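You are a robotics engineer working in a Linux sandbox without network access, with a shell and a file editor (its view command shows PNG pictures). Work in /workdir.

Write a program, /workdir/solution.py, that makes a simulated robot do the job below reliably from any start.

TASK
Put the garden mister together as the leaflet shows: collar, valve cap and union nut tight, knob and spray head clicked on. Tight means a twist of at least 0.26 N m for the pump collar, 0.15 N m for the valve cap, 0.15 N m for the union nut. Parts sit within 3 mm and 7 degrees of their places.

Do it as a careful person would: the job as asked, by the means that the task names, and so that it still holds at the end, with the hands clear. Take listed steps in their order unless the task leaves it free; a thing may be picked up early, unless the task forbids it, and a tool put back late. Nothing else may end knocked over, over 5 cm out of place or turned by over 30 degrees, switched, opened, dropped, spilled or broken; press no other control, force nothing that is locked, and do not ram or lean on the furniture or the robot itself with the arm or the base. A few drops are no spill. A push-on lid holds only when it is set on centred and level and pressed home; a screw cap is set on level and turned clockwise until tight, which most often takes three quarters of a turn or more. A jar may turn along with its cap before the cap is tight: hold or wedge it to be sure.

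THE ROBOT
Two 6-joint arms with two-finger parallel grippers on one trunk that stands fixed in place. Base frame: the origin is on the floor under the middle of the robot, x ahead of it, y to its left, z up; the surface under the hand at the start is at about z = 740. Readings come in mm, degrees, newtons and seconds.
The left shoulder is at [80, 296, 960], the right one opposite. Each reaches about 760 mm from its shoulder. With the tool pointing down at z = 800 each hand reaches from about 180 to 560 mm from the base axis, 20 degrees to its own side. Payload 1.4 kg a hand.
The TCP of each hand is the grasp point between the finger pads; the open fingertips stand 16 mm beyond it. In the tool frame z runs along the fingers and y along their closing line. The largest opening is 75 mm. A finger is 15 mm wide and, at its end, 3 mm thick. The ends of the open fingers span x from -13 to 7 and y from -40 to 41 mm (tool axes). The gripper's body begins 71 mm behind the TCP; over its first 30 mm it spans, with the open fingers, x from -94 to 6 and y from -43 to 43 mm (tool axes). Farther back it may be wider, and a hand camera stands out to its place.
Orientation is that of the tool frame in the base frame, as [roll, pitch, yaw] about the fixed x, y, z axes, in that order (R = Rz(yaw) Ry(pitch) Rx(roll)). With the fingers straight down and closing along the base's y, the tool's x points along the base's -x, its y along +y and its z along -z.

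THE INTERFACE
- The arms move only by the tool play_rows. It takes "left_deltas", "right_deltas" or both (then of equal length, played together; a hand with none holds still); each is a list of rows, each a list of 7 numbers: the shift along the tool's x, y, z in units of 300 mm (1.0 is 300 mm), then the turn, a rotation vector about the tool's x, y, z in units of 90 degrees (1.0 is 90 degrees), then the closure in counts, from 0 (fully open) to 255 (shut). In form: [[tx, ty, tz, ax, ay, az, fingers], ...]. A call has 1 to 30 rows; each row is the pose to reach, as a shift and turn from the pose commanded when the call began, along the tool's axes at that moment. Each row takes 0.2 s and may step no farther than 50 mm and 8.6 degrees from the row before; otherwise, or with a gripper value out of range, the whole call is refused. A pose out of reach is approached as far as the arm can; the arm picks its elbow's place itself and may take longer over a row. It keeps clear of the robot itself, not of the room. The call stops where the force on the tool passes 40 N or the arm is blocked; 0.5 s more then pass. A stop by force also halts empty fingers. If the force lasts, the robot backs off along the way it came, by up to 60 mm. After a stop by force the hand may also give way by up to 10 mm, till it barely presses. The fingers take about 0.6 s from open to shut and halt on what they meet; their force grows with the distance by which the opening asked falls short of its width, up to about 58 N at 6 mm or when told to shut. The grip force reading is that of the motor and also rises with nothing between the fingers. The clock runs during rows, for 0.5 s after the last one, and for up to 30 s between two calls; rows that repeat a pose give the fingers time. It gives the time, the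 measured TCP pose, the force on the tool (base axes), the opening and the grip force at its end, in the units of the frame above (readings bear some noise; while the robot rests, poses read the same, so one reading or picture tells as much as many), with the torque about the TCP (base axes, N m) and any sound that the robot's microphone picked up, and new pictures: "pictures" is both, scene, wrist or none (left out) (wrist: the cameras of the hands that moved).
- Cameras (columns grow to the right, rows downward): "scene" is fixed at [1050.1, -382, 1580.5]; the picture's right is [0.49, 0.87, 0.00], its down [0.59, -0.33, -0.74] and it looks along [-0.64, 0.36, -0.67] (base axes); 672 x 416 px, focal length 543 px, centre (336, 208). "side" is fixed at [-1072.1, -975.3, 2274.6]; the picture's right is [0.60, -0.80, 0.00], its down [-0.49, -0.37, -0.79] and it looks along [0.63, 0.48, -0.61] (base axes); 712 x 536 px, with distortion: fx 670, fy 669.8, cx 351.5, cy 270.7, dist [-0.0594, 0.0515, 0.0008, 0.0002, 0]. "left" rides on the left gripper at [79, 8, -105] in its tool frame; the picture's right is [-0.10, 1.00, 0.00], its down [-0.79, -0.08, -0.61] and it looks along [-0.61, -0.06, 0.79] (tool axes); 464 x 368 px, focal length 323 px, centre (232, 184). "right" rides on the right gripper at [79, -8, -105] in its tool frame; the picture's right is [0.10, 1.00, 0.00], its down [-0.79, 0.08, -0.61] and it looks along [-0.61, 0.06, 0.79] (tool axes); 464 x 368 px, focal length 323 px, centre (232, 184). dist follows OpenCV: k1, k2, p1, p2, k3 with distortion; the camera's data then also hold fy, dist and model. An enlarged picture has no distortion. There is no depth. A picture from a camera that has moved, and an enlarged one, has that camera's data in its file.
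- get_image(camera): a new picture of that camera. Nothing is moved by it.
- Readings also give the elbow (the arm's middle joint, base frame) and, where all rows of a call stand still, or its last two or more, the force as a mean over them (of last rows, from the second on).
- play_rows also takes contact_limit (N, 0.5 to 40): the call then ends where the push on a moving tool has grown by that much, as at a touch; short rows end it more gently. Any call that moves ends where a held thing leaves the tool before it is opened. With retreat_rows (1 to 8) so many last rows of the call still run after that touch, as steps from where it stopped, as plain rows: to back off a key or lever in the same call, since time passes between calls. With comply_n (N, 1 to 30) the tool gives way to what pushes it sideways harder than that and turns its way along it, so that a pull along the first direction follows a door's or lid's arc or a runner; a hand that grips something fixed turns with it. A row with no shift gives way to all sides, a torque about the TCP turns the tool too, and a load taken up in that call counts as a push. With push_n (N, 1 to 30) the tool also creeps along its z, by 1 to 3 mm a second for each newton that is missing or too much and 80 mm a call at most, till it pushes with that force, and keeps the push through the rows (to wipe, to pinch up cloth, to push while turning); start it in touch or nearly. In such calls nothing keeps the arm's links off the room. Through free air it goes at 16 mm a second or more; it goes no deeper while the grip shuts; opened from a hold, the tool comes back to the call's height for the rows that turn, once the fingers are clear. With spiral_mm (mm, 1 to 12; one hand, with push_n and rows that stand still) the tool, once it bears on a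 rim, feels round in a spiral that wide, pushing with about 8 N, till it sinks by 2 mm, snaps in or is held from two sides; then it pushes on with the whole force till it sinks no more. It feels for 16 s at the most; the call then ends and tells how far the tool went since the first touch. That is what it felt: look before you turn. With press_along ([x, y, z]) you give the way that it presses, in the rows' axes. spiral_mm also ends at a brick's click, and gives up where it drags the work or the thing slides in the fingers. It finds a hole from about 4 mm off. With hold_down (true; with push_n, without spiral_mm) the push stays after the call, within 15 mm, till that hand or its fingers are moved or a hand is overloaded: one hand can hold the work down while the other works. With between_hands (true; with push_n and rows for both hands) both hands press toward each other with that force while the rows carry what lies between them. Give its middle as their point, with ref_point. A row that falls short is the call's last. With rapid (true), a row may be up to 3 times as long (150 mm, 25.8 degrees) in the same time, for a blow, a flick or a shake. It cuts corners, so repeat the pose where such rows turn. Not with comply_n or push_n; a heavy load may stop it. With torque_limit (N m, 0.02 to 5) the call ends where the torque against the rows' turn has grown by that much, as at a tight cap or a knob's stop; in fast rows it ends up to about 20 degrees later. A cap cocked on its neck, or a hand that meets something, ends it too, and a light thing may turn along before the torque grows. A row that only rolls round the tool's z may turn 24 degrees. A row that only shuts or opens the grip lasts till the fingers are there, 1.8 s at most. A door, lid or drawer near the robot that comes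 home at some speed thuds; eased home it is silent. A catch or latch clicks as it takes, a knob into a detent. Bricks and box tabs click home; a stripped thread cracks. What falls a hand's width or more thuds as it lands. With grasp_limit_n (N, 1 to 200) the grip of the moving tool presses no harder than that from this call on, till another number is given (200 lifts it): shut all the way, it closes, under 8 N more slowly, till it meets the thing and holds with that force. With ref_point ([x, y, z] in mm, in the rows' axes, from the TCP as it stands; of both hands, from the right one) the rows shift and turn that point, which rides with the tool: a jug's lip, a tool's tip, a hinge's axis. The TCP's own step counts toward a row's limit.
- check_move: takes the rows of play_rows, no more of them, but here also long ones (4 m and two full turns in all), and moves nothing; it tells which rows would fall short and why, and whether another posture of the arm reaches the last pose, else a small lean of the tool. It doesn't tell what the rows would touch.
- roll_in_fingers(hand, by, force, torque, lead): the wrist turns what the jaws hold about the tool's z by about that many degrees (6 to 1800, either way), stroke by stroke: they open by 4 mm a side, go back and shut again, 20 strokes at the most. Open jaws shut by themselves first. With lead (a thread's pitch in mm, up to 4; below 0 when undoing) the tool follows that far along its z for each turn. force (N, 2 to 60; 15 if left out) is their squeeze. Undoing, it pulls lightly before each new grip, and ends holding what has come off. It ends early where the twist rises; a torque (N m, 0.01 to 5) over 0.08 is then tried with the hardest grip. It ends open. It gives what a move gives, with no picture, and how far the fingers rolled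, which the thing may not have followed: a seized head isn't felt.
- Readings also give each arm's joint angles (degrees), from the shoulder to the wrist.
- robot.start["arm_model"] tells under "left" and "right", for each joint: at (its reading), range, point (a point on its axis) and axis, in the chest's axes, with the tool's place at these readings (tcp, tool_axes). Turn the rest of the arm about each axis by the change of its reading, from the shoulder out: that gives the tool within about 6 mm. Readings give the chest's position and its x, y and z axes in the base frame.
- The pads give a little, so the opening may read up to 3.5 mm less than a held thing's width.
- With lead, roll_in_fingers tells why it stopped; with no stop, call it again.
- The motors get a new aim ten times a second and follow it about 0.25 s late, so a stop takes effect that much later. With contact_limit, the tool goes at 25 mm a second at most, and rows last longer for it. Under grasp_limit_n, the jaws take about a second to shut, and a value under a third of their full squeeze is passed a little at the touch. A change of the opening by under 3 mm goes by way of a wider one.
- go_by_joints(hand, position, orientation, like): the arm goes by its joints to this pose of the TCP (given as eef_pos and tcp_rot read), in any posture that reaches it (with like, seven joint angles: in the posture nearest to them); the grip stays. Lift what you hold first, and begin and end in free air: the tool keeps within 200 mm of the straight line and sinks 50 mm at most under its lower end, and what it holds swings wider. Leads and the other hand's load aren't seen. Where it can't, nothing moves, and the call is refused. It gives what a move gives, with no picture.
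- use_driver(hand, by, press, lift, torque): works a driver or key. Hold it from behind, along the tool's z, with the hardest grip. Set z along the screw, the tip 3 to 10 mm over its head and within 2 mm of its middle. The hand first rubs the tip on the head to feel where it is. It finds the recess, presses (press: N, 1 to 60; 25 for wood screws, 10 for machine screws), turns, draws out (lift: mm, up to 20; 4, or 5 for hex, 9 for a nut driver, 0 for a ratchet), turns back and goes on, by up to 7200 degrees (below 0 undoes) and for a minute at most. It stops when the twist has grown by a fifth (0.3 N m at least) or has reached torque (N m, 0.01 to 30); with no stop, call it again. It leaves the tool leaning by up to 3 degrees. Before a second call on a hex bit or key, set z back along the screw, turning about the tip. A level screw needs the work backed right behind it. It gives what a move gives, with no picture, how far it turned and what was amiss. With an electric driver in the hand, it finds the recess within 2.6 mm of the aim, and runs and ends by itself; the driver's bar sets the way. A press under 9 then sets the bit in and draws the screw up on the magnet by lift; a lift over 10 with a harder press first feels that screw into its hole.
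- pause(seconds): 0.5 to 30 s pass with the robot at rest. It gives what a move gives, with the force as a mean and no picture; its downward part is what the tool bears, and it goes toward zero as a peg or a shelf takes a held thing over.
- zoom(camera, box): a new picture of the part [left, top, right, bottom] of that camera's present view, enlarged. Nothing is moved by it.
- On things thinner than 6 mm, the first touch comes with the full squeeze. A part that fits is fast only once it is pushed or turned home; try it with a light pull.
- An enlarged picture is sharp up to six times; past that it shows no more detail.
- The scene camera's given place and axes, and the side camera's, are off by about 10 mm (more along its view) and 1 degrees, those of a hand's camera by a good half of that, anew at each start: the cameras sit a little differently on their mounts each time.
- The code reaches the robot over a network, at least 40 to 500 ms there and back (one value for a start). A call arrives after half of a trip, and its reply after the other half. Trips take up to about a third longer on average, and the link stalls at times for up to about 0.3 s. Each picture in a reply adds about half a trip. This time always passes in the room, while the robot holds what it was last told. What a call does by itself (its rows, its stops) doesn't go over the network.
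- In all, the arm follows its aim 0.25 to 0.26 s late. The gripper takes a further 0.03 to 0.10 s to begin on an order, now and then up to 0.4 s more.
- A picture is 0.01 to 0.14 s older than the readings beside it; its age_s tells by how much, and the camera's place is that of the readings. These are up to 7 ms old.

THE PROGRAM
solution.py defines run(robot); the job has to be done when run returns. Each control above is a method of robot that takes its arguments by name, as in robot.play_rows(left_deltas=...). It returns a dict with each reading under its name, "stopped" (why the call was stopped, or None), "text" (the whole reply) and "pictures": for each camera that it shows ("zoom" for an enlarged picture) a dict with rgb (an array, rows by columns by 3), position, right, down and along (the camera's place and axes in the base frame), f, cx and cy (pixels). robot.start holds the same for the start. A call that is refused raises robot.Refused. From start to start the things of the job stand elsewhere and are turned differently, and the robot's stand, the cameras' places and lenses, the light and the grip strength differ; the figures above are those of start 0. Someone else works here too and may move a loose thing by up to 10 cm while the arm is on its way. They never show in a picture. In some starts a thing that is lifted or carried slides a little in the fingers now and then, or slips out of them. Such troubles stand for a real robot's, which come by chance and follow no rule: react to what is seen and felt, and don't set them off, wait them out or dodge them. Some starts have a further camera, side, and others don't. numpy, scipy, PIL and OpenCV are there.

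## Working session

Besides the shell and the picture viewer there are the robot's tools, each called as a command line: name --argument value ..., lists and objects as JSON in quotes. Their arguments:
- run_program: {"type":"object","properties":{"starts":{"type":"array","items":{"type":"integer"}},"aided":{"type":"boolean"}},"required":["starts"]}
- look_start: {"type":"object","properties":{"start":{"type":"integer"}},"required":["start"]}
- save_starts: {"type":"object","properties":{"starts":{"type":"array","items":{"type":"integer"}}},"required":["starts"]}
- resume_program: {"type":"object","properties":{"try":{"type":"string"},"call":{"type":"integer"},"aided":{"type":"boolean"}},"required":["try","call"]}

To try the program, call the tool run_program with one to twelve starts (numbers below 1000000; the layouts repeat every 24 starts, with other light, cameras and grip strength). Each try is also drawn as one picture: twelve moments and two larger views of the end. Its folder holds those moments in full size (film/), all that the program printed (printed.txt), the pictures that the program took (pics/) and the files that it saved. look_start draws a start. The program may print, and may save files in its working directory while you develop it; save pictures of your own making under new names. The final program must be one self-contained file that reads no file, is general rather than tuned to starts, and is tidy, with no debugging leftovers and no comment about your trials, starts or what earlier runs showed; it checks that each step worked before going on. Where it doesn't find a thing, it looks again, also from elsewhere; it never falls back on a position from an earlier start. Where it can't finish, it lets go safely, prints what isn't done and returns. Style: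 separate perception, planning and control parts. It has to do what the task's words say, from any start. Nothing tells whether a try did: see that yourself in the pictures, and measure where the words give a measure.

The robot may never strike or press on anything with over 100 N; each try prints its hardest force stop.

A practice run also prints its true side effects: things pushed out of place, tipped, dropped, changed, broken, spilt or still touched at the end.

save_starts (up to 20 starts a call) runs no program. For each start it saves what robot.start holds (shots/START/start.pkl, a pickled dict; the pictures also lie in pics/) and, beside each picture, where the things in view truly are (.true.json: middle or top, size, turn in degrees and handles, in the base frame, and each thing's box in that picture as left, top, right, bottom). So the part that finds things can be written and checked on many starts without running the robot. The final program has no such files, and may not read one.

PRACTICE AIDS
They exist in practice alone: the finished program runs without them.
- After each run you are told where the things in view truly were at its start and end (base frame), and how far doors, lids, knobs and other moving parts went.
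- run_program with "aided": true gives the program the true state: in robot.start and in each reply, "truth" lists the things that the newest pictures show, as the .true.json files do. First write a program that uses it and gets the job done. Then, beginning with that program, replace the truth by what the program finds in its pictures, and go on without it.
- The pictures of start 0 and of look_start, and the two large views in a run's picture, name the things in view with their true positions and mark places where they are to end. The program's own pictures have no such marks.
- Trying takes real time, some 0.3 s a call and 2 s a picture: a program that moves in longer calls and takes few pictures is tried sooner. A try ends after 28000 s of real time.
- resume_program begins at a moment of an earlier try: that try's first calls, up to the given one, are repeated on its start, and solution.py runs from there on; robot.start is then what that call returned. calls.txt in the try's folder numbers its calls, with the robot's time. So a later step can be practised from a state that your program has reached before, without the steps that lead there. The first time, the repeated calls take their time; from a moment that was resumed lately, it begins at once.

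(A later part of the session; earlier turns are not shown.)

```bash
cd /workdir; cat src/g_room.py src/h_grasp.py src/i_carry.py
```

```text
# ======================================================================================
# Planning: clearance and routes
# ======================================================================================

LINK_RADIUS = 45.0
TRUNK = np.concatenate([box([x], np.arange(-450, 451, 15), np.arange(low, high, 15)) for x, low, high in
                        ((162, TABLE_Z, 905), (125, 905, 1020))])
SOCKETS = ((100, 70, 10, 31), (10, 70, 10, 11), (-20, -46, 13, 11))  # x, y, radius and height, on the tray of the dip tube


class Solids:
    """A hand, with what it holds, as convex pieces in the tool frame. The fingertips may come closest to things."""

    def __init__(self, hand, opening, load=None):
        pieces = hand_pieces(hand, opening)
        margins = [0, 0, 2, 2] + [5] * (len(pieces) - 4)
        if load is not None:
            pieces, margins = pieces + [load], margins + [0]
        blocks = [Block(piece, margin) for piece, margin in zip(pieces, margins)]
        self.hand, self.corners = hand, np.concatenate(pieces)
        self.drops = np.repeat(margins, [len(piece) for piece in pieces]) + np.where(np.arange(len(self.corners)) < 16, -30, 0)
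        self.planes = np.concatenate([block.planes for block in blocks])
        self.starts = np.cumsum([0] + [len(block.planes) for block in blocks[:-1]])
        self.bounds = self.corners.min(0) - 40, self.corners.max(0) + 40

    def gap(self, points):
        points = points[((points > self.bounds[0]) & (points < self.bounds[1])).all(1)]
        if not len(points):
            return np.inf
        return np.maximum.reduceat(points @ self.planes[:, :3].T + self.planes[:, 3], self.starts, axis=1).min()


solids_of = lru_cache(maxsize=100)(Solids)


def load_corners(kind, grip):
    """Corners of a prism around a held part, in the tool frame."""
    ring = 1.08 * kind.radius * heading(np.arange(8) * np.pi / 4)
    return apply(grip, np.concatenate([ring, ring + kind.height * UP, [m[:3] for m in kind.marks] or ring]))


@lru_cache(maxsize=None)
def hand_cloud(hand, opening):
    pieces = hand_pieces(hand, opening)
    return np.concatenate(pieces + [thinned(np.concatenate([Block(piece).surface(10) for piece in pieces]), 14)])


def arm_cloud(arm, q, opening):
    """Points all over an arm and its hand."""
    bones = skeleton(arm.hand, q)
    balls = np.concatenate([np.linspace(a, b, 8) for a, b in zip(bones[:-1], bones[1:])])
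    around = LINK_RADIUS * unit(box(*[(-1, 1e-3, 1)] * 3))
    return np.concatenate([(balls[:, None] + around).reshape(-1, 3), apply(arm.tool(q), hand_cloud(arm.hand, round(opening)))])


def furniture_cloud(scene):
    points = [TRUNK]
    outline = box((-0.5, 0.5), (-0.5, 0.5), (0,))[[0, 1, 3, 2, 0]]
    for tray in scene.trays:
        for inset, z in ((0, TRAY_RIM_Z), (8, TRAY_RIM_Z), (0, TRAY_Z + 3), (8, TRAY_Z + 3)):
            corners = outline * np.append(TRAY_SIZE - inset, 0) + (z - TABLE_Z) * UP
            points += [apply(tray, np.linspace(a, b, 80)) for a, b in zip(corners[:-1], corners[1:])]
    if scene.leaflet is not None:
        points.append(apply(scene.leaflet, thinned(LEAFLET.surface(8), 12)))
    for x, y, radius, height in SOCKETS:
        points.append(apply(scene.socket_tray, Lathe((radius, 0), (radius, height), (4, height)).surface(5) + [x, y, 4]))
    return np.concatenate(points)


class Room:
    """What an arm has to keep clear of: the table, the things on it, and points of the other arm."""

    def __init__(self, scene, without=(), other_arm=np.zeros((0, 3)), arm_margin=None):
        parts = [apply(T, kind.cloud) for kind, T in scene.poses().items() if kind not in without]
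        self.arms, self.other_arm, self.arm_margin = scene.arms, other_arm, arm_margin or scene.arm_margin
        self.points = np.concatenate([furniture_cloud(scene)] + parts)
        self.tall = self.points[(self.points[:, 2] > 800) & (self.points[:, 0] > 170)][::3]

    def clearance(self, solids, joints):
        """The least gap, up to 30 mm, at each of some joint angles."""
        joints = np.atleast_2d(joints)
        poses, gaps = self.arms[solids.hand].tool(joints), []
        for T, bones in zip(poses, skeleton(solids.hand, joints)):
            local, gap = invert(T), (apply(T, solids.corners)[:, 2] - solids.drops).min() - TRAY_Z
            for points, tall, margin in ((self.points, self.tall, 0), (self.other_arm, self.other_arm, self.arm_margin)):
                gap = min(gap, solids.gap(apply(local, points)) - margin)
                for a, b in zip(bones[1:-1], bones[2:]) if len(tall) else ():
                    nearest = a + np.clip((tall - a) @ (b - a) / ((b - a) @ (b - a)), 0, 1)[:, None] * (b - a)
                    gap = min(gap, np.sqrt(((tall - nearest) ** 2).sum(1).min()) - LINK_RADIUS - margin)
            gaps.append(min(gap, 30))
        return np.array(gaps)


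def stance(hand, azimuth, reach, height, turn=0, tilt=15):
    """A tool pose given about the arm's base, in degrees that count towards the arm's own side."""
    side = outward(hand) * DEG
    position = arm_base(hand) * [1, 1, 0] + reach * heading(azimuth * side) + height * UP
    return pose(position, hand_rotation((azimuth + turn) * side, tilt * DEG))


def parked(hand):
    return inverse(hand, stance(hand, 35, 280, 1040))


def plan_route(room, solids, start, goal):
    """Stops on a way by the joints. The gap it keeps grows with the distance from either end."""
    arm = room.arms[solids.hand]
    ends, end_gaps = arm.tool(np.array([start, goal]))[:, :3, 3], room.clearance(solids, [start, goal])

    def free(stops):
        for a, b in zip(stops[:-1], stops[1:]):
            joints = np.linspace(a, b, int(abs(b - a).max() / (1.5 * DEG)) + 2)
            away = np.linalg.norm(arm.tool(joints)[:, None, :3, 3] - ends, axis=-1)
            needed = np.minimum((np.minimum(end_gaps, 8) + 0.15 * away).min(1), 18) - 1.5
            if any((room.clearance(solids, joints[k::4]) < needed[k::4]).any() for k in range(min(4, len(joints)))):
                return False
        return True

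    def raised(q, fraction):
        return q + fraction * (inverse(solids.hand, stance(solids.hand, 0, 300, 1090)) - q) * [0, 1, 1, 1, 1, 0]

    def lifted(q, height):
        T = shifted(arm.tool(q), height * UP)
        return [arm.joints(T)] if height and arm.slack(T) > 0 else []

    rng, climb = np.random.default_rng(0), ends[1, 2] - ends[0, 2]
    routes = [[]] + [lifted(start, max(climb, 0) + a) + lifted(goal, max(-climb, 0) + b)
                     for a, b in ((0, 0), (40, 0), (0, 40), (40, 40), (90, 90))]
    routes += [[raised(start, a), raised(goal, b)] for a, b in sorted(
        ((a, b) for a in (0, 0.2, 0.4, 0.7, 1) for b in (0, 0.2, 0.4, 0.7, 1) if a + b), key=sum)]
    routes += [[np.clip(raised(q, rng.random()) + rng.normal(0, 12 * DEG, 6), JOINT_LOW + 0.1, JOINT_HIGH - 0.1)
                for q in (start, goal)] for _ in range(80)]
    for stops in routes:
        if free([start, *stops, goal]):
            return [*stops, goal]
    raise Trouble("there is no free way for the arm")


# ======================================================================================
# Planning: grasps, screwing strokes and viewpoints
# ======================================================================================
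# A hand takes an upright part with its closing line level. Its tilt stays the same from pick to place; its yaw is free.

FINGERTIP = np.array([[7.0, 0, 16.3], [-4.0, 0, 16.3]])
TILTS = np.arange(0, 61, 5) * DEG
YAWS = np.arange(-175, 180, 5) * DEG
BACK_OFF = 70.0
PINNING_SPOTS = np.concatenate([box((-73, 73), (-28, 28), (TANK_TOP,)), box((-42, 42), (-31, 31), (TANK_TOP,))])
PINNING_FORCE, SCREWING_FORCE = 15.0, 4.0


def grasp_poses(foot, low, yaws, tilt, aside=0.0):
    """Tool poses whose fingers reach down to `low` above a part's foot, with its axis `aside` along the closing line."""
    R = hand_rotation(yaws, tilt)
    drop = -((FINGERTIP - PINCH) @ hand_rotation(0.0, tilt)[2]).min()
    return pose(foot + (low + drop) * UP - R @ (PINCH + [0, aside, 0]), R)


def backed(T, way=BACK_OFF):
    return T @ pose([0, 0, -way])


def stack_top(scene, step):
    """The height of the highest thing at a step's port."""
    return scene.top_ring(step.port)[0, 2] - 0.5


def ease(room, solids, paths, least_gap=1.5):
    """How well each path of tool poses (n, k, 4, 4) can be followed: 0 at best, minus infinity if not at all."""
    arm = room.arms[solids.hand]
    slack, scores = arm.slack(paths).min(1), np.full(len(paths), -np.inf)
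    for i in np.flatnonzero(slack > 1 * DEG):
        joints = arm.joints(paths[i])
        gap = room.clearance(solids, joints[0]).min()
        gap = min(gap, room.clearance(solids, joints[1:]).min(initial=30)) if gap > least_gap else gap
        if gap > least_gap:
            scores[i] = -4 * ramp(gap, 9, 0) ** 2 - 2 * ramp(slack[i], 25 * DEG, 0) ** 2 - 0.3 * joints[0, 4] ** 2
    return scores


@dataclass
class Pinning:
    """Shut fingers that bear on a spot on top of the tank, given in the tank's axes."""

    hand: str
    spot: np.ndarray
    yaw: float
    tilt: float

    def tool(self, tank):
        return grasp_poses(apply(tank, self.spot), 0, self.yaw, self.tilt)


@dataclass
class Stroke:
    """A sweep of one hand, clockwise from one yaw to another, while the other hand pins the tank down."""

    hand: str
    tilt: float
    first_yaw: float
    last_yaw: float
    pinning: Pinning
    score: float


def can_press(arm, tools, force):
    aims = bent(arm.hand, arm.joints(tools), -force * UP)
    return (np.minimum(aims - JOINT_LOW, JOINT_HIGH - aims).min(-1) > 3 * DEG) & (arm.slack(tools) > 4 * DEG)


def plan_pinnings(room, scene, step, hand):
    """For each spot far from a step's port, the pinning that leaves most room for the other arm."""
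    arm, solids, port = scene.arms[hand], solids_of(hand, 0), apply(scene.tank, step.place()[:3, 3])
    others_way = np.linspace(port + 60 * UP, (port + arm_base(other(hand))) / 2 + 220 * UP, 6)
    yaws, tilts = (a.ravel() for a in np.meshgrid(YAWS[::2], TILTS[2:]))
    found = []
    for spot in PINNING_SPOTS[abs(PINNING_SPOTS[:, 0] - step.port) > 70]:
        tools = np.concatenate([grasp_poses(apply(scene.tank, spot), 0, YAWS[::2], tilt) for tilt in TILTS[2:]])
        points = np.concatenate([apply(tools, solids.corners[32:]), skeleton(hand, arm.joints(tools))[:, 1:]], 1)
        gaps = np.linalg.norm(points[:, :, None] - others_way, axis=-1)
        scores = np.where(can_press(arm, tools, PINNING_FORCE), -np.log(np.mean(gaps ** -6.0, (1, 2))) / 6 - 0.2 * tilts, -np.inf)
        for i in np.argsort(-scores)[:np.isfinite(scores).sum()]:
            if np.isfinite(ease(room, solids, shifted(tools[i], np.outer([6, 20, 50], UP))[None], 5)):
                found.append((scores[i], Pinning(hand, spot, yaws[i], tilts[i])))
                break
    return [pinning for _, pinning in sorted(found, key=lambda f: -f[0])[:3]]


def plan_stroke(scene, step):
    """The best sweep with which to screw a part down, or None."""
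    options = []
    for hand in HANDS:
        arm, solids = scene.arms[hand], solids_of(hand, min(step.width + 12, FULL_OPENING))
        for pinning in plan_pinnings(Room(scene), scene, step, other(hand)):
            helper = scene.arms[pinning.hand]
            room = Room(scene, [step.kind], arm_cloud(helper, helper.joints(pinning.tool(scene.tank)), 0), 2)
            for tilt in TILTS:
                if options and max(stroke.score for stroke in options) > -tilt / (40 * DEG):
                    break
                tools = grasp_poses(apply(scene.tank, step.place()[:3, 3]), step.low, YAWS, tilt)
                scores = ease(room, solids, np.stack([tools, backed(tools, 20), backed(tools)], 1), 3)
                scores[~can_press(arm, tools, SCREWING_FORCE)] = -np.inf
                for i in np.flatnonzero(np.isfinite(scores)):
                    for j in range(max(i - 24, 0), i - 3):
                        score = 0.5 * scores[j:i + 1].min() - 120 * DEG / (YAWS[i] - YAWS[j]) + 1 - tilt / (40 * DEG)
                        options += [Stroke(hand, tilt, YAWS[i], YAWS[j], pinning, score)] * bool(np.isfinite(score))
    return max(options, key=lambda stroke: stroke.score, default=None)


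def plan_viewpoint(room, hand, spot, features, screens, other_eye=None):
    """Joint angles from which a hand's camera sees the features near a spot well, and across the other camera's view."""
    arm = room.arms[hand]
    yaw, tilt, right, down, reach = (a.ravel() for a in np.meshgrid(
        YAWS[::2], np.arange(0, 60, 12) * DEG, (-0.45, 0, 0.45), (-0.38, -0.22), (210, 260, 320, 400)))
    R = hand_rotation(yaw, tilt)
    rays = np.einsum("nij,nj->ni", R @ arm.mount[:3, :3], unit(np.stack([right, down, np.ones_like(right)], -1)))
    eyes = spot - reach[:, None] * rays
    tools = pose(eyes - R @ arm.mount[:3, 3], R)
    information = (np.eye(3) - rays[:, None] * rays[..., None]) / (reach[:, None, None] + 200) ** 2 + 1e-7 * np.eye(3)
    if other_eye is not None:
        information += (np.eye(3) - np.outer(*[unit(spot - other_eye)] * 2)) / 350 ** 2
    scores = -np.log(np.trace(invert(information), axis1=1, axis2=2)) / 2 - 1.5 * (np.arcsin(-rays[:, 2]) - 33 * DEG) ** 2
    scores[arm.slack(tools) < 6 * DEG] = -np.inf
    solids, best = solids_of(hand, 3), (-np.inf, None)
    for i in np.argsort(-scores):
        if scores[i] <= best[0]:
            break
        hidden = [np.mean([body.blocks(eyes[i], points) for body in screens], 0).astype(bool).mean() for points in features]
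        score = scores[i] + 1.2 * np.log(1.02 - np.array(hidden)).mean() - 0.03
        if score > best[0] and room.clearance(solids, arm.joints(tools[i]))[0] > 15:
            best = score, arm.joints(tools[i])
    return best[1]


# ======================================================================================
# Planning: how to carry a part to the mister, if need be by way of the table
# ======================================================================================

SPINS = pose(np.zeros((len(YAWS), 3)), about(2, YAWS))
PUTTING_SPOTS = box(np.arange(320, 621, 20), np.arange(-480, 481, 20), (0,))
UPRIGHT_TILTS, LYING_TILTS, FAR_TILTS = range(0, 76, 5), range(60, 121, 10), range(50, 71, 5)


@dataclass(eq=False)
class Hold:
    """A way to have a part between the fingers: tool poses in the part's axes, all around it."""

    hand: str
    tools: np.ndarray
    width: float
    cost: float = 0.0


@lru_cache(maxsize=None)
def body_holds(step, low, tilts, roll=0):
    """Holds across a part's round shape. With a roll about their length, the fingers reach it from farther off."""
    rolled = turned(pose(), roll * DEG * UP, PINCH)
    return [Hold(hand, SPINS @ grasp_poses(np.zeros(3), low, 0, tilt * DEG, aside) @ rolled, step.width, tilt / 30 + abs(roll) / 12)
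            for tilt in tilts for hand in HANDS for aside in {step.wall, -step.wall}]


def nozzle_holds(tilts):
    """Holds across the spray head's nozzle."""
    for tilt in tilts:
        along = hand_rotation(YAWS, tilt * DEG)[..., 2]
        for side in (-1, 1):
            closing = side * unit(np.cross(along, [1, 0, 0]))
            R = np.stack([np.cross(closing, along), closing, along], -1)
            yield from (Hold(hand, pose(NOZZLE_MIDDLE - R @ (PINCH - 3 * UP), R), 12.5, tilt / 30 + 2) for hand in HANDS)


@dataclass
class Taking:
    """How to take a loose part, and whether it can go to the mister in that grip."""

    hand: str
    tool: np.ndarray  # in the part's axes
    width: float
    opening: float
    score: float
    final: bool


@dataclass
class Load:
    """A part in a hand."""

    kind: Kind
    grip: np.ndarray  # its pose in the tool's axes
    width: float
    final: bool


def lifting_height(scene, step, T):
    """How far a part at T has to rise to come free of its socket or of the mister."""
    if T[2, 3] > TRAY_Z + 15:
        return TABLE_Z + stack_top(scene, step) + 25 - T[2, 3]
    return 45 if step.kind is TUBE else 30


class CarryPlanner:
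    """Scores are given for each of a hold's tool poses."""

    def __init__(self, scene, step):
        self.scene, self.step, self.kind, self.room = scene, step, step.kind, Room(scene, without=[step.kind])
        self.seat = scene.tank @ step.place(step.set_on)
        self.mister_scores = {}

    def on_mister(self, hold, least_gap=1.5):
        if hold not in self.mister_scores:
            tools, rise = self.seat @ hold.tools, lifting_height(self.scene, self.step, self.seat) * UP
            paths = np.stack([tools, shifted(tools, rise / 2), shifted(tools, rise), backed(tools, 20), backed(tools)], 1)
            self.mister_scores[hold] = ease(self.room, solids_of(hold.hand, hold.width + 9), paths, least_gap)
        return self.mister_scores[hold]

    def on_table(self, hold, T, opening):
        tools, solids = T @ hold.tools, solids_of(hold.hand, opening)
        lift = shifted(tools, lifting_height(self.scene, self.step, T) * UP)
        paths = np.stack([tools, backed(tools, 15), backed(tools, 40), backed(tools), lift], 1)
        paths[apply(tools, solids.corners[:16])[..., 2].min(-1) < self.scene.floor(T[:3, 3]) + 1] = pose()
        return ease(self.room, solids, paths)

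    def fits(self, hold, opening, index):
        """Whether the open fingers pass the part and the closing ones meet it only where they should."""
        points = apply(invert(hold.tools[index]), self.kind.cloud)
        wide = points[abs(points[:, 1]) > hold.width / 2 + (np.inf if self.step.wall else 1.2)]
        return solids_of(hold.hand, opening).gap(points) > 1 and solids_of(hold.hand, 0).gap(wide * [1, 0, 1] + [0, 1, 0]) > 2.5

    def takings(self, hold, T):
        """The openings with which a part at T can be taken, each with its scores."""
        for room, cost in ((16, 0), (9, 0.7)):
            opening = min(hold.width + room, FULL_OPENING)
            scores = self.on_table(hold, T, opening) - cost - hold.cost
            for i in np.flatnonzero(np.isfinite(scores)):
                scores[i] = scores[i] if self.fits(hold, opening, i) else -np.inf
            if np.isfinite(scores).any():
                yield opening, scores
                if scores.max() > -hold.cost - 0.7:
                    return

    def best_taking(self, holds, T, final):
        best = None
        for hold in sorted(holds, key=lambda hold: hold.cost):
            if best and best.score > -hold.cost:
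                break
            onward = self.on_mister(hold) if final else np.zeros(1)
            for opening, scores in self.takings(hold, T) if np.isfinite(onward).any() else ():
                scores = scores + (onward if self.kind.marks else onward.max())
                if scores.max() > (best.score if best else -np.inf):
                    best = Taking(hold.hand, hold.tools[scores.argmax()], hold.width, opening, scores.max(), final)
        return best

    def direct(self, T):
        """The best way to take a part at T that also serves on the mister, or None."""
        return self.best_taking(body_holds(self.step, self.step.low, UPRIGHT_TILTS if T[2, 2] > 0.9 else LYING_TILTS), T, True)

    def anyhow(self, T):
        """The best way to take a part at T at all, or None."""
        step, high = self.step, max(self.step.low, self.kind.height - 8)
        tilts = UPRIGHT_TILTS if T[2, 2] > 0.9 else LYING_TILTS
        level = [hold for low in {step.low, high} for hold in body_holds(step, low, tilts)]
        far = [hold for roll in range(-60, 61, 12) for hold in body_holds(step, high, FAR_TILTS, roll)]
        return self.best_taking(level, T, False) or self.best_taking(
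            far + list(nozzle_holds(FAR_TILTS) if self.kind is HEAD else ()), T, False)

    def placing(self, hand, load):
        """The pose on the mister to which a held part is best brought, or None."""
        hold = Hold(hand, (SPINS if not self.kind.marks else pose()[None]) @ invert(load.grip), load.width)
        scores = self.on_mister(hold, -1)
        return self.seat @ hold.tools[scores.argmax()] @ load.grip if np.isfinite(scores).any() else None

    def spots(self, hand):
        """A few free places on the table: in easy reach of that hand, and of both."""
        spots = PUTTING_SPOTS[self.scene.on_the_table(PUTTING_SPOTS, 15 + self.kind.radius)]
        spots = spots + np.outer([self.scene.floor(spot) for spot in spots], UP)
        free = cKDTree(self.room.points[:, :2]).query(spots[:, :2])[0] - self.kind.radius
        found = []
        for hands, reach in (([hand], 470), ([hand], 570), (HANDS, 470), ([hand], 370), (HANDS, 570), ([hand], 630)):
            off = np.max([abs(np.linalg.norm((spots - arm_base(h))[:, :2], axis=1) - reach) for h in hands], 0)
            found.append((np.minimum(free, 70) - 0.3 * off - 1000 * (free < 14)).argmax())
        return [pose(spots[i]) for i in dict.fromkeys(found) if free[i] >= 14]

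    def putting_down(self, hand, load):
        """The pose on the table to which a held part is best brought for a new grip, or None."""
        hold, options = Hold(hand, SPINS @ invert(load.grip), load.width), []
        for spot in self.spots(hand):
            scores = self.on_table(hold, spot, min(load.width + 12, FULL_OPENING))
            while np.isfinite(scores).any():
                i = scores.argmax()
                options.append((scores[i], spot @ SPINS[i]))
                scores[abs(wrap(YAWS - YAWS[i])) < (28 * DEG if self.kind.marks else np.inf)] = -np.inf
        best_total, best = -np.inf, None
        for score, T in sorted(options, key=lambda option: -option[0])[:24]:
            if score - 1 > best_total:
                onward = self.direct(T)
                total = score + (onward.score if onward else -50)
                best_total, best = (total, T) if total > best_total else (best_total, best)
        return best


def plan_taking(scene, step, choosy):
    """How to take a loose part, or None. If choosy, a part that stands well is rather put down once than carried awkwardly."""
    planner, T = CarryPlanner(scene, step), scene.standing[step.kind].pose
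    direct = planner.direct(T)
    if direct and (direct.score > -4.5 or not choosy or step.kind in (TUBE, RISER)):
        return direct
    relay = planner.anyhow(T)
    return relay if relay and (not direct or relay.score > direct.score + 2.5) else direct
```

```bash
cd /workdir; cat src/k_control.py src/l_look.py
```

```text
# ======================================================================================
# Control: the link to the robot
# ======================================================================================


def read_pose(reply, hand):
    return pose(reply[f"{hand}_eef_pos"], Rotation.from_euler("xyz", reply[f"{hand}_tcp_rot"], degrees=True).as_matrix())


def eased(count):
    """Fractions of a way that start and end gently."""
    t = np.arange(1, count + 1) / count
    return 0.5 * t + 0.5 * t * t * (3 - 2 * t)


class Link:
    """Moves the arms in true poses and hands back pictures as views.

    `aims` are the joint angles at which the arms would come to rest in free air, and `pushes` the forces that the
    commands add to them by way of the joints' softness.
    """

    def __init__(self, robot, arms):
        self.robot, self.arms, self.reply = robot, arms, robot.start
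        self.closure = dict.fromkeys(HANDS, 0.0)
        self.first_pictures = {hand: self.reply["pictures"][hand] for hand in HANDS}
        self.given_mount = {h: invert(read_pose(self.reply, h)) @ camera_pose(self.first_pictures[h]) for h in HANDS}
        self.aims = {hand: self.joints(hand) for hand in HANDS}
        self.pushes = {hand: np.zeros(3) for hand in HANDS}
        self.clicks = 0

    def joints(self, hand):
        return inverse(hand, read_pose(self.reply, hand))

    def tool(self, hand):
        return self.arms[hand].tool(self.joints(hand))

    def aim(self, hand):
        return self.arms[hand].tool(self.aims[hand])

    def opening(self, hand):
        return self.reply[f"{hand}_width"]

    def force(self, hand):
        return np.array(self.reply[f"{hand}_force"])

    def twist(self, hand, centre):
        """The torque with which the hand turns something clockwise about the vertical through a point."""
        return self.reply[f"{hand}_wrist_torque"][2] + np.cross(self.tool(hand)[:3, 3] - centre, self.force(hand))[2] / 1000

    def play(self, paths, new_pushes=None, **options):
        """Plays joint paths of equal length and goes over to new pushes on the way; both are given by hand.

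        Returns whether they ran to their end.
        """
        tracks = {}
        for hand, path in paths.items():
            pushes = np.linspace(self.pushes[hand], (new_pushes or self.pushes).get(hand), max(len(path), 2))
            tracks[hand] = np.hstack([np.vstack([self.aims[hand], path]), np.vstack([pushes, pushes[-1]])[:len(path) + 1]])
        while True:
            commands = {hand: forward(hand, bent(hand, track[:, :6], track[:, 6:])) for hand, track in tracks.items()}
            steps = np.concatenate([twist_between(poses[:-1], poses[1:]) for poses in commands.values()])
            if (np.linalg.norm(steps.reshape(-1, 2, 3), axis=-1) < [45, 8 * DEG]).all():
                break
            tracks = {hand: np.insert(t, range(1, len(t)), (t[:-1] + t[1:]) / 2, 0) for hand, t in tracks.items()}
        for first in range(0, len(steps) // len(paths), 30):
            rows = {}
            for hand, poses in commands.items():
                moves = invert(poses[first]) @ poses[first + 1:first + 31]
                rows[f"{hand}_deltas"] = np.column_stack([moves[:, :3, 3] / 300, rotation_vector(moves[:, :3, :3]) / (90 * DEG),
                                                          np.full(len(moves), self.closure[hand])]).tolist()
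            self.reply = self.robot.play_rows(**rows, pictures="none", **options)
            self.clicks += bool(re.search("heard:.*(snap|click)", self.reply["text"]))
            cut_short = self.reply["stopped"] or "out of reach" in self.reply["text"]
            for hand, track in tracks.items():
                self.aims[hand], self.pushes[hand] = (self.joints(hand), np.zeros(3)) if cut_short else np.split(
                    track[:first + 31][-1], [6])
            if cut_short:
                return False
        return True

    def relax(self, hand):
        """Takes the arm to be at rest where it is."""
        self.aims[hand], self.pushes[hand] = self.joints(hand), np.zeros(3)

    def stay(self, hand, rows=2, push=None, **options):
        return self.play({hand: np.tile(self.aims[hand], (rows, 1))}, None if push is None else {hand: push}, **options)

    def let_up(self, hand):
        """Takes the strain off an arm, if there is any, and leaves it where it is."""
        shift, turn = distance(self.tool(hand), self.aim(hand))
        if self.pushes[hand].any() or shift > 2.5 or turn > 1.5 * DEG:
            self.play({hand: np.linspace(self.aims[hand], self.joints(hand), 5)[1:]}, {hand: np.zeros(3)})

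    def push_for(self, hand, force):
        """The push that should make a tool in touch bear straight down with that force, going by what it feels now."""
        return self.pushes[hand] + 0.5 * (self.force(hand) - force * UP)

    def press(self, hand, force):
        """Bears straight down on what the tool touches. Returns whether the tool found a hold."""
        for push in range(5):
            if not self.stay(hand, 3 if push else 5, push=self.push_for(hand, force) if push else -force * UP):
                return False
            if distance(self.tool(hand), self.aim(hand))[0] > 12:
                self.let_up(hand)
                return False
            if np.linalg.norm(self.force(hand) - force * UP) < 3:
                break
        return True

    def swing(self, routes, **options):
        """Goes by the joints through the stops of each hand's route."""
        paths = {}
        for hand, stops in routes.items():
            stops = np.array([self.aims[hand], *stops])
            fine = np.concatenate([np.linspace(a, b, 20) for a, b in zip(stops[:-1], stops[1:])])
            poses = forward(hand, fine)
            steps = twist_between(poses[:-1], poses[1:])
            effort = np.maximum(np.linalg.norm(steps[:, :3], axis=1) / 30, np.linalg.norm(steps[:, 3:], axis=1) / (5.5 * DEG))
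            paths[hand] = fine, np.append(0, np.cumsum(np.maximum(effort, abs(np.diff(fine, axis=0)).max(1) / (6 * DEG))))
        fractions = np.append(eased(int(max(effort[-1] for _, effort in paths.values())) + 2), 1)
        return self.play({hand: np.column_stack([np.interp(fractions * effort[-1], effort, column) for column in fine.T])
                          for hand, (fine, effort) in paths.items()}, **options)

    def slide(self, hand, goal, step=15.0, **options):
        """Goes to a pose in a straight line, by about `step` mm a row."""
        shift, turn = distance(self.aim(hand), goal)
        count = int(max(shift / step, turn / (4 * DEG))) + 1
        return self.play({hand: self.arms[hand].joints(blend(self.aim(hand), goal, np.append(eased(count), 1)))}, **options)

    def circle(self, hand, centre, angle, sink=0.0, new_pushes=None, **options):
        """Turns the tool about the vertical through a point. A hand that only gets a new push holds still."""
        start, fractions = self.aim(hand), np.append(eased(int(abs(angle) / (6 * DEG)) + 1), 1)
        poses = np.array([shifted(turned(start, t * angle * UP, centre), -t * sink * UP) for t in fractions])
        paths = {h: np.tile(self.aims[h], (len(poses), 1)) for h in new_pushes or ()}
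        return self.play({**paths, hand: self.arms[hand].joints(poses)}, new_pushes, **options)

    def settle(self, hand, goal, tolerance=0.9):
        """Takes up what the soft joints fall short of a pose."""
        for _ in range(3):
            shift, turn = distance(self.tool(hand), goal)
            if shift + 60 * turn < tolerance:
                break
            self.aims[hand] = self.joints(hand)
            self.slide(hand, goal)

    def set_opening(self, hand, opening):
        """The opening for the rows that follow."""
        self.closure[hand] = float(255 * (1 - np.clip(opening / FULL_OPENING, 0, 1)))

    def wanted_opening(self, hand):
        return FULL_OPENING * (1 - self.closure[hand] / 255)

    def grip(self, hand, opening, **options):
        self.set_opening(hand, opening)
        self.stay(hand, **options)
        return self.opening(hand)

    def as_view(self, hand, picture):
        arm = self.arms[hand]
        joints = inverse(hand, camera_pose(picture) @ invert(self.given_mount[hand]))
        hands = [hand_body(h, self.opening(h), arm.tool(joints) if h == hand else self.tool(h)) for h in HANDS]
        return View(picture, hand, joints, arm.tool(joints) @ arm.mount, hands)

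    def view(self, hand):
        return self.as_view(hand, self.robot.get_image(camera=hand)["pictures"][hand])

    def closeup(self, hand, points, margin):
        """An enlarged view of some points and `margin` mm around them, or None if they are out of sight."""
        lens = self.first_pictures[hand]
        local = apply(invert(self.tool(hand) @ self.arms[hand].mount), points)
        pixels = [lens["cx"], lens["cy"]] + lens["f"] * local[:, :2] / np.maximum(local[:, 2:], 1)
        pad = margin * lens["f"] / max(local[:, 2].min(), 50)
        low, high = np.maximum(pixels.min(0) - pad, 0), np.minimum(pixels.max(0) + pad, PICTURE_SIZE)
        if (high - low < 8).any():
            return None
        size = PICTURE_SIZE * np.clip(((high - low) / PICTURE_SIZE).max(), 1 / 5.9, 0.99)
        corner = np.clip((low + high - size) / 2, 0, PICTURE_SIZE - size)
        reply = self.robot.zoom(camera=hand, box=np.append(corner, corner + size).tolist())
        return self.as_view(hand, reply["pictures"]["zoom"])


# ======================================================================================
# Control: moving about and looking for things
# ======================================================================================

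# Stances (azimuth, reach, height, turn) from which the two hand cameras cover the table between them.
SURVEY = ((30, 200, 960, -30), (30, 260, 1000, -55), (15, 380, 960, -30), (0, 440, 1000, -30), (0, 320, 960, -55),
          (0, 380, 960, 80), (15, 440, 1000, 0))
FURTHER_VIEWS = ((-15, 440, 960, -55), (45, 320, 1000, -80), (0, 200, 1000, 30), (0, 440, 1000, 0), (-30, 330, 1000, -20),
                 (0, 210, 950, -60), (35, 330, 960, 20))


class Mover:
    """Takes the arms from place to place along planned routes."""

    def __init__(self, link, scene):
        self.link, self.scene = link, scene
        self.loads = dict.fromkeys(HANDS)

    def cloud(self, hand, joints=None):
        """Points all over an arm and what it holds."""
        arm, load, joints = self.scene.arms[hand], self.loads[hand], self.link.joints(hand) if joints is None else joints
        held = [apply(arm.tool(joints) @ load.grip, load.kind.cloud[::4])] if load else []
        return np.concatenate([arm_cloud(arm, joints, self.link.opening(hand))] + held)

    def room(self, hand, without=()):
        return Room(self.scene, without, self.cloud(other(hand)))

    def travel(self, hand, goal):
        """Goes to joint angles; the other arm makes way if it has to."""
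        if abs(goal - self.link.joints(hand)).max() < 0.7 * DEG:
            return
        load = self.loads[hand] and load_corners(self.loads[hand].kind, self.loads[hand].grip)
        solids = Solids(hand, max(self.link.opening(hand), self.link.wanted_opening(hand)), load)
        if not (self.loads[other(hand)] or self.link.pushes[other(hand)].any()) and np.any(goal != parked(hand)):
            way = np.linspace(self.link.joints(hand), goal, 8)
            if (self.room(hand).clearance(solids, way) < Room(self.scene).clearance(solids, way)).any():
                self.park(other(hand))
        start = self.link.joints(hand)
        route = plan_route(self.room(hand), solids, start, goal)
        if not self.link.swing({hand: route}):
            if "other arm" in self.link.reply["text"]:
                self.scene.arm_margin += 8
                self.turn_back(hand, np.array([start, *route]))
            raise Trouble(f"the {hand} arm was stopped on its way")
        self.link.aims[hand] = self.link.joints(hand)

    def turn_back(self, hand, stops):
        """Returns from somewhere on a route to its start."""
        away = np.linalg.norm(stops - self.link.joints(hand), axis=1)
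        leg = (away[:-1] + away[1:] - np.linalg.norm(np.diff(stops, axis=0), axis=1)).argmin()
        self.link.swing({hand: stops[leg::-1]})

    def park(self, hand):
        self.travel(hand, parked(hand))

    def grips(self, hand, width):
        """Whether the shut fingers have something of that width between them."""
        return max(width - 5, 1.5) < self.link.opening(hand) < width + 3

    def let_go(self, hand, opening):
        self.link.let_up(hand)
        self.link.grip(hand, min(opening, FULL_OPENING))
        self.loads[hand] = None

    def withdraw(self, hand):
        self.link.slide(hand, backed(self.link.aim(hand)))

    def lift(self, hand, height):
        self.link.let_up(hand)
        return self.link.slide(hand, shifted(self.link.aim(hand), height * UP), step=10)


class Observer:
    """Looks for the parts and keeps the scene up to date."""

    def __init__(self, link, scene, mover):
        self.link, self.scene, self.mover = link, scene, mover

    def survey(self):
        link, scene, finders = self.link, self.scene, []
        for place in SURVEY:
            if not link.swing({hand: [scene.arms[hand].joints(stance(hand, *place))] for hand in HANDS}):
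                raise Trouble("an arm was stopped while looking around")
            for hand in HANDS:
                picture = link.view(hand).picture
                if place is SURVEY[0]:
                    views = [View(p, hand, None, link.given_mount[hand]) for p in (picture, link.first_pictures[hand])]
                    scene.arms[hand].mount = fit_mount(views, link.opening(hand))
                    link.set_opening(hand, 3)
                finders.append(Finder(link.as_view(hand, picture)))
        hints = [hint for finder in finders for hint in hints_in(finder, KINDS)]
        calibrate(scene, finders, hints)
        missing = self.confirm(unexplained(hints, Body([(LEAFLET, pose())], scene.leaflet)), KINDS)
        for kind in missing:
            scene.forget(kind)
        scene.solve()
        self.search(missing)
        if TUBE in scene.standing:
            scene.socket_tray = min(scene.trays, key=lambda T: distance(T, scene.standing[TUBE].pose)[0])

    def inspect(self, hand, kind, T, prior):
        """A good sighting of a part near T in an enlarged picture, or None."""
        points = kind.cloud[kind.cloud[:, 2] > TANK_TOP + 1] if kind is TANK else kind.cloud
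        view = self.link.closeup(hand, apply(T, points), 4 + 2 * np.sqrt(prior[0, 0]))
        screens = [k.body(U) for k, U in self.scene.poses().items() if k is not kind and (k is TANK or k in self.scene.fitted)]
        seen = view and sight(view, Body(self.scene.mister().pieces, T) if kind is TANK and self.scene.fitted else kind.body(T),
                              prior, [] if kind is TANK else screens)
        return seen if convincing(seen, kind) else None

    def locate(self, hand, kind, T):
        """The pose of a loose part that should stand at T, as this hand's camera has it."""
        for doubt in (3.5, 9):
            prior = spread(doubt, 0.5 * DEG, 1.2, 1.2 * doubt * DEG if kind.marks else 1e-3)
            if seen := self.inspect(hand, kind, T, prior):
                found = fuse(T, prior, [seen])[0]
                if distance(T, found)[0] < 9 and T[2, 3] < TRAY_Z + 15:
                    self.scene.note(kind, seen)
                return levelled(found, T, kind.centre)
        del self.scene.standing[kind]
        self.scene.lost_at = T[:3, 3]
        self.search_from_here(hand, [kind])
        raise Trouble(f"the {kind.name} is not where it was")

    def check_load(self, hand):
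        """Measures how a held part lies in the fingers, in which it may have slid."""
        load, tool = self.mover.loads[hand], self.link.tool(hand)
        T, found = tool @ load.grip, []
        view = self.link.closeup(hand, apply(T, load.kind.cloud), 10)
        lever = carry(apply(tool, PINCH), T[:3, 3]) @ np.kron(np.eye(2), tool[:3, :3])
        for doubts, handicap in ((GRIP_DOUBT, 0), (SLIDE_DOUBT, 0.08)):
            prior = lever @ np.diag(np.square(doubts)) @ lever.T
            seen = view and sight(view, load.kind.body(T), prior)
            if convincing(seen, load.kind):
                found.append((seen.quality - handicap, fuse(T, prior, [seen])[0]))
        load.grip = invert(tool) @ max(found, key=lambda f: f[0], default=(0, T))[1]
        return load

    def face(self, hand, port):
        """Brings a free hand's camera to where it sees the top of a port. Returns whether there is such a place."""
        ring = apply(self.scene.tank, self.scene.top_ring(port))
        if not self.mover.loads[other(hand)]:
            self.mover.park(other(hand))
        joints = plan_viewpoint(self.mover.room(hand), hand, ring.mean(0), [ring], [self.scene.mister()])
        if joints is not None:
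            self.link.set_opening(hand, 3)
            self.mover.travel(hand, joints)
        return joints is not None

    def find_tank(self):
        for hand in HANDS:
            if not self.mover.loads[hand] and self.face(hand, NECK) and self.follow_tank(hand) is not None:
                return
        self.search([TANK], self.scene.tank[:3, 3])

    def follow_tank(self, hand):
        """Finds the mister, ever farther from its last place. Returns its pose as this hand's camera has it, or None."""
        close = spread(4, 0.4 * DEG, 1.5, 3 * DEG)
        for prior in (close, spread(8, 0.4 * DEG, 1.5, 10 * DEG), spread(35, 0.4 * DEG, 1.5, 5 * DEG)):
            seen = self.inspect(hand, TANK, self.scene.tank, prior)
            T = seen and fuse(self.scene.tank, prior, [seen])[0]
            if seen and prior is not close:
                seen = self.inspect(hand, TANK, T, close)
                T = seen and fuse(T, close, [seen])[0]
            if seen:
                self.scene.place(TANK, pose([*apply(T, 135 * UP)[:2], TABLE_Z], T[:3, :3]))
                return T
        return None

    def find_on_mister(self, hand, step, above_seat):
        """The pose on the tank of a part that should be about so far above its seat, or None if it does not show there."""
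        tank = self.follow_tank(hand)
        if tank is None:
            return None
        kind, T, prior = step.kind, tank @ step.place(above_seat), spread(0.9, 0.7 * DEG, 3, 6 * DEG if step.kind.marks else 1e-3)
        rest = Body(self.scene.mister(without=kind).pieces, tank)
        points = apply(T, kind.cloud)
        view = self.link.closeup(hand, points[points[:, 2] > TABLE_Z + TANK_TOP + 10], 8)
        seen = view and sight(view, kind.body(T), prior, [rest])
        return invert(tank) @ fuse(T, prior, [seen])[0] if seen and seen.quality > 0.4 * kind.clarity else None

    def seats(self, hand, step, above_seat):
        """Yields the poses in which a part shows on the mister: to a hand from where it is, then from new places."""
        for looker, from_here in ((hand, True), (other(hand), False), (hand, False)):
            if from_here or self.face(looker, step.port):
                seat = self.find_on_mister(looker, step, above_seat)
                if seat is not None:
                    yield seat

    def confirm(self, hints, kinds):
        """Takes a close look at the likeliest hints and places the parts that bear it. Returns the other kinds."""
        scene, tries = self.scene, dict.fromkeys(kinds, 0)
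        for kind, T in scene.poses().items():
            hints = hints if kind in kinds else left_open(hints, kind, T)
        while hints := [hint for hint in hints if tries.get(hint.kind, 9) < 4 and hint.score > 0.33]:
            hint = likeliest(hints, 15)
            kind, hand = hint.kind, hint.view.hand
            self.mover.travel(hand, hint.view.joints)
            prior = picture_prior(hint.view, kind, hint.pose, 1 * DEG)
            sightings = [self.inspect(hand, kind, hint.pose @ pose(rot=about(2, turn)), prior)
                         for turn in ((0, np.pi) if kind is TANK else (0,))]
            seen = max(filter(None, sightings), key=lambda s: s.quality, default=None)
            hints.remove(hint)
            tries[kind] += 1
            if seen and seen.share > 0.55:
                shift, turn = distance(scene.standing[kind].pose, seen.pose) if kind in scene.standing else (np.inf, 0)
                if shift > 20 or kind.marks and turn > 20 * DEG:
                    scene.forget(kind)
                    scene.place(kind, seen.pose)
                scene.note(kind, seen)
                hints = left_open(hints, kind, scene.standing[kind].pose)
                del tries[kind]
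        return list(tries)

    def search_from_here(self, hand, kinds):
        hints = hints_in(Finder(self.link.view(hand)), kinds)
        missing = self.confirm(unexplained(hints, Body([(LEAFLET, pose())], self.scene.leaflet)), kinds)
        self.scene.solve()
        return missing

    def search(self, kinds, near=None):
        """Looks for parts from one stance after another, first from those that face a place where they may be."""
        arms = self.scene.arms
        stances = [(hand, arms[hand].joints(stance(hand, *place))) for place in FURTHER_VIEWS + SURVEY for hand in HANDS]
        if near is not None:
            def off_view(hand, joints):
                local = apply(invert(self.scene.camera(hand, joints)), near)
                return np.linalg.norm(unit(local) - [0, -0.3, 0.95]) + np.linalg.norm(local) / 600
            stances.sort(key=lambda s: off_view(*s))
        for hand, joints in stances:
            if kinds and not self.mover.loads[hand]:
                self.link.set_opening(hand, 3)
                self.mover.travel(hand, joints)
                kinds = self.search_from_here(hand, kinds)
        return kinds
```

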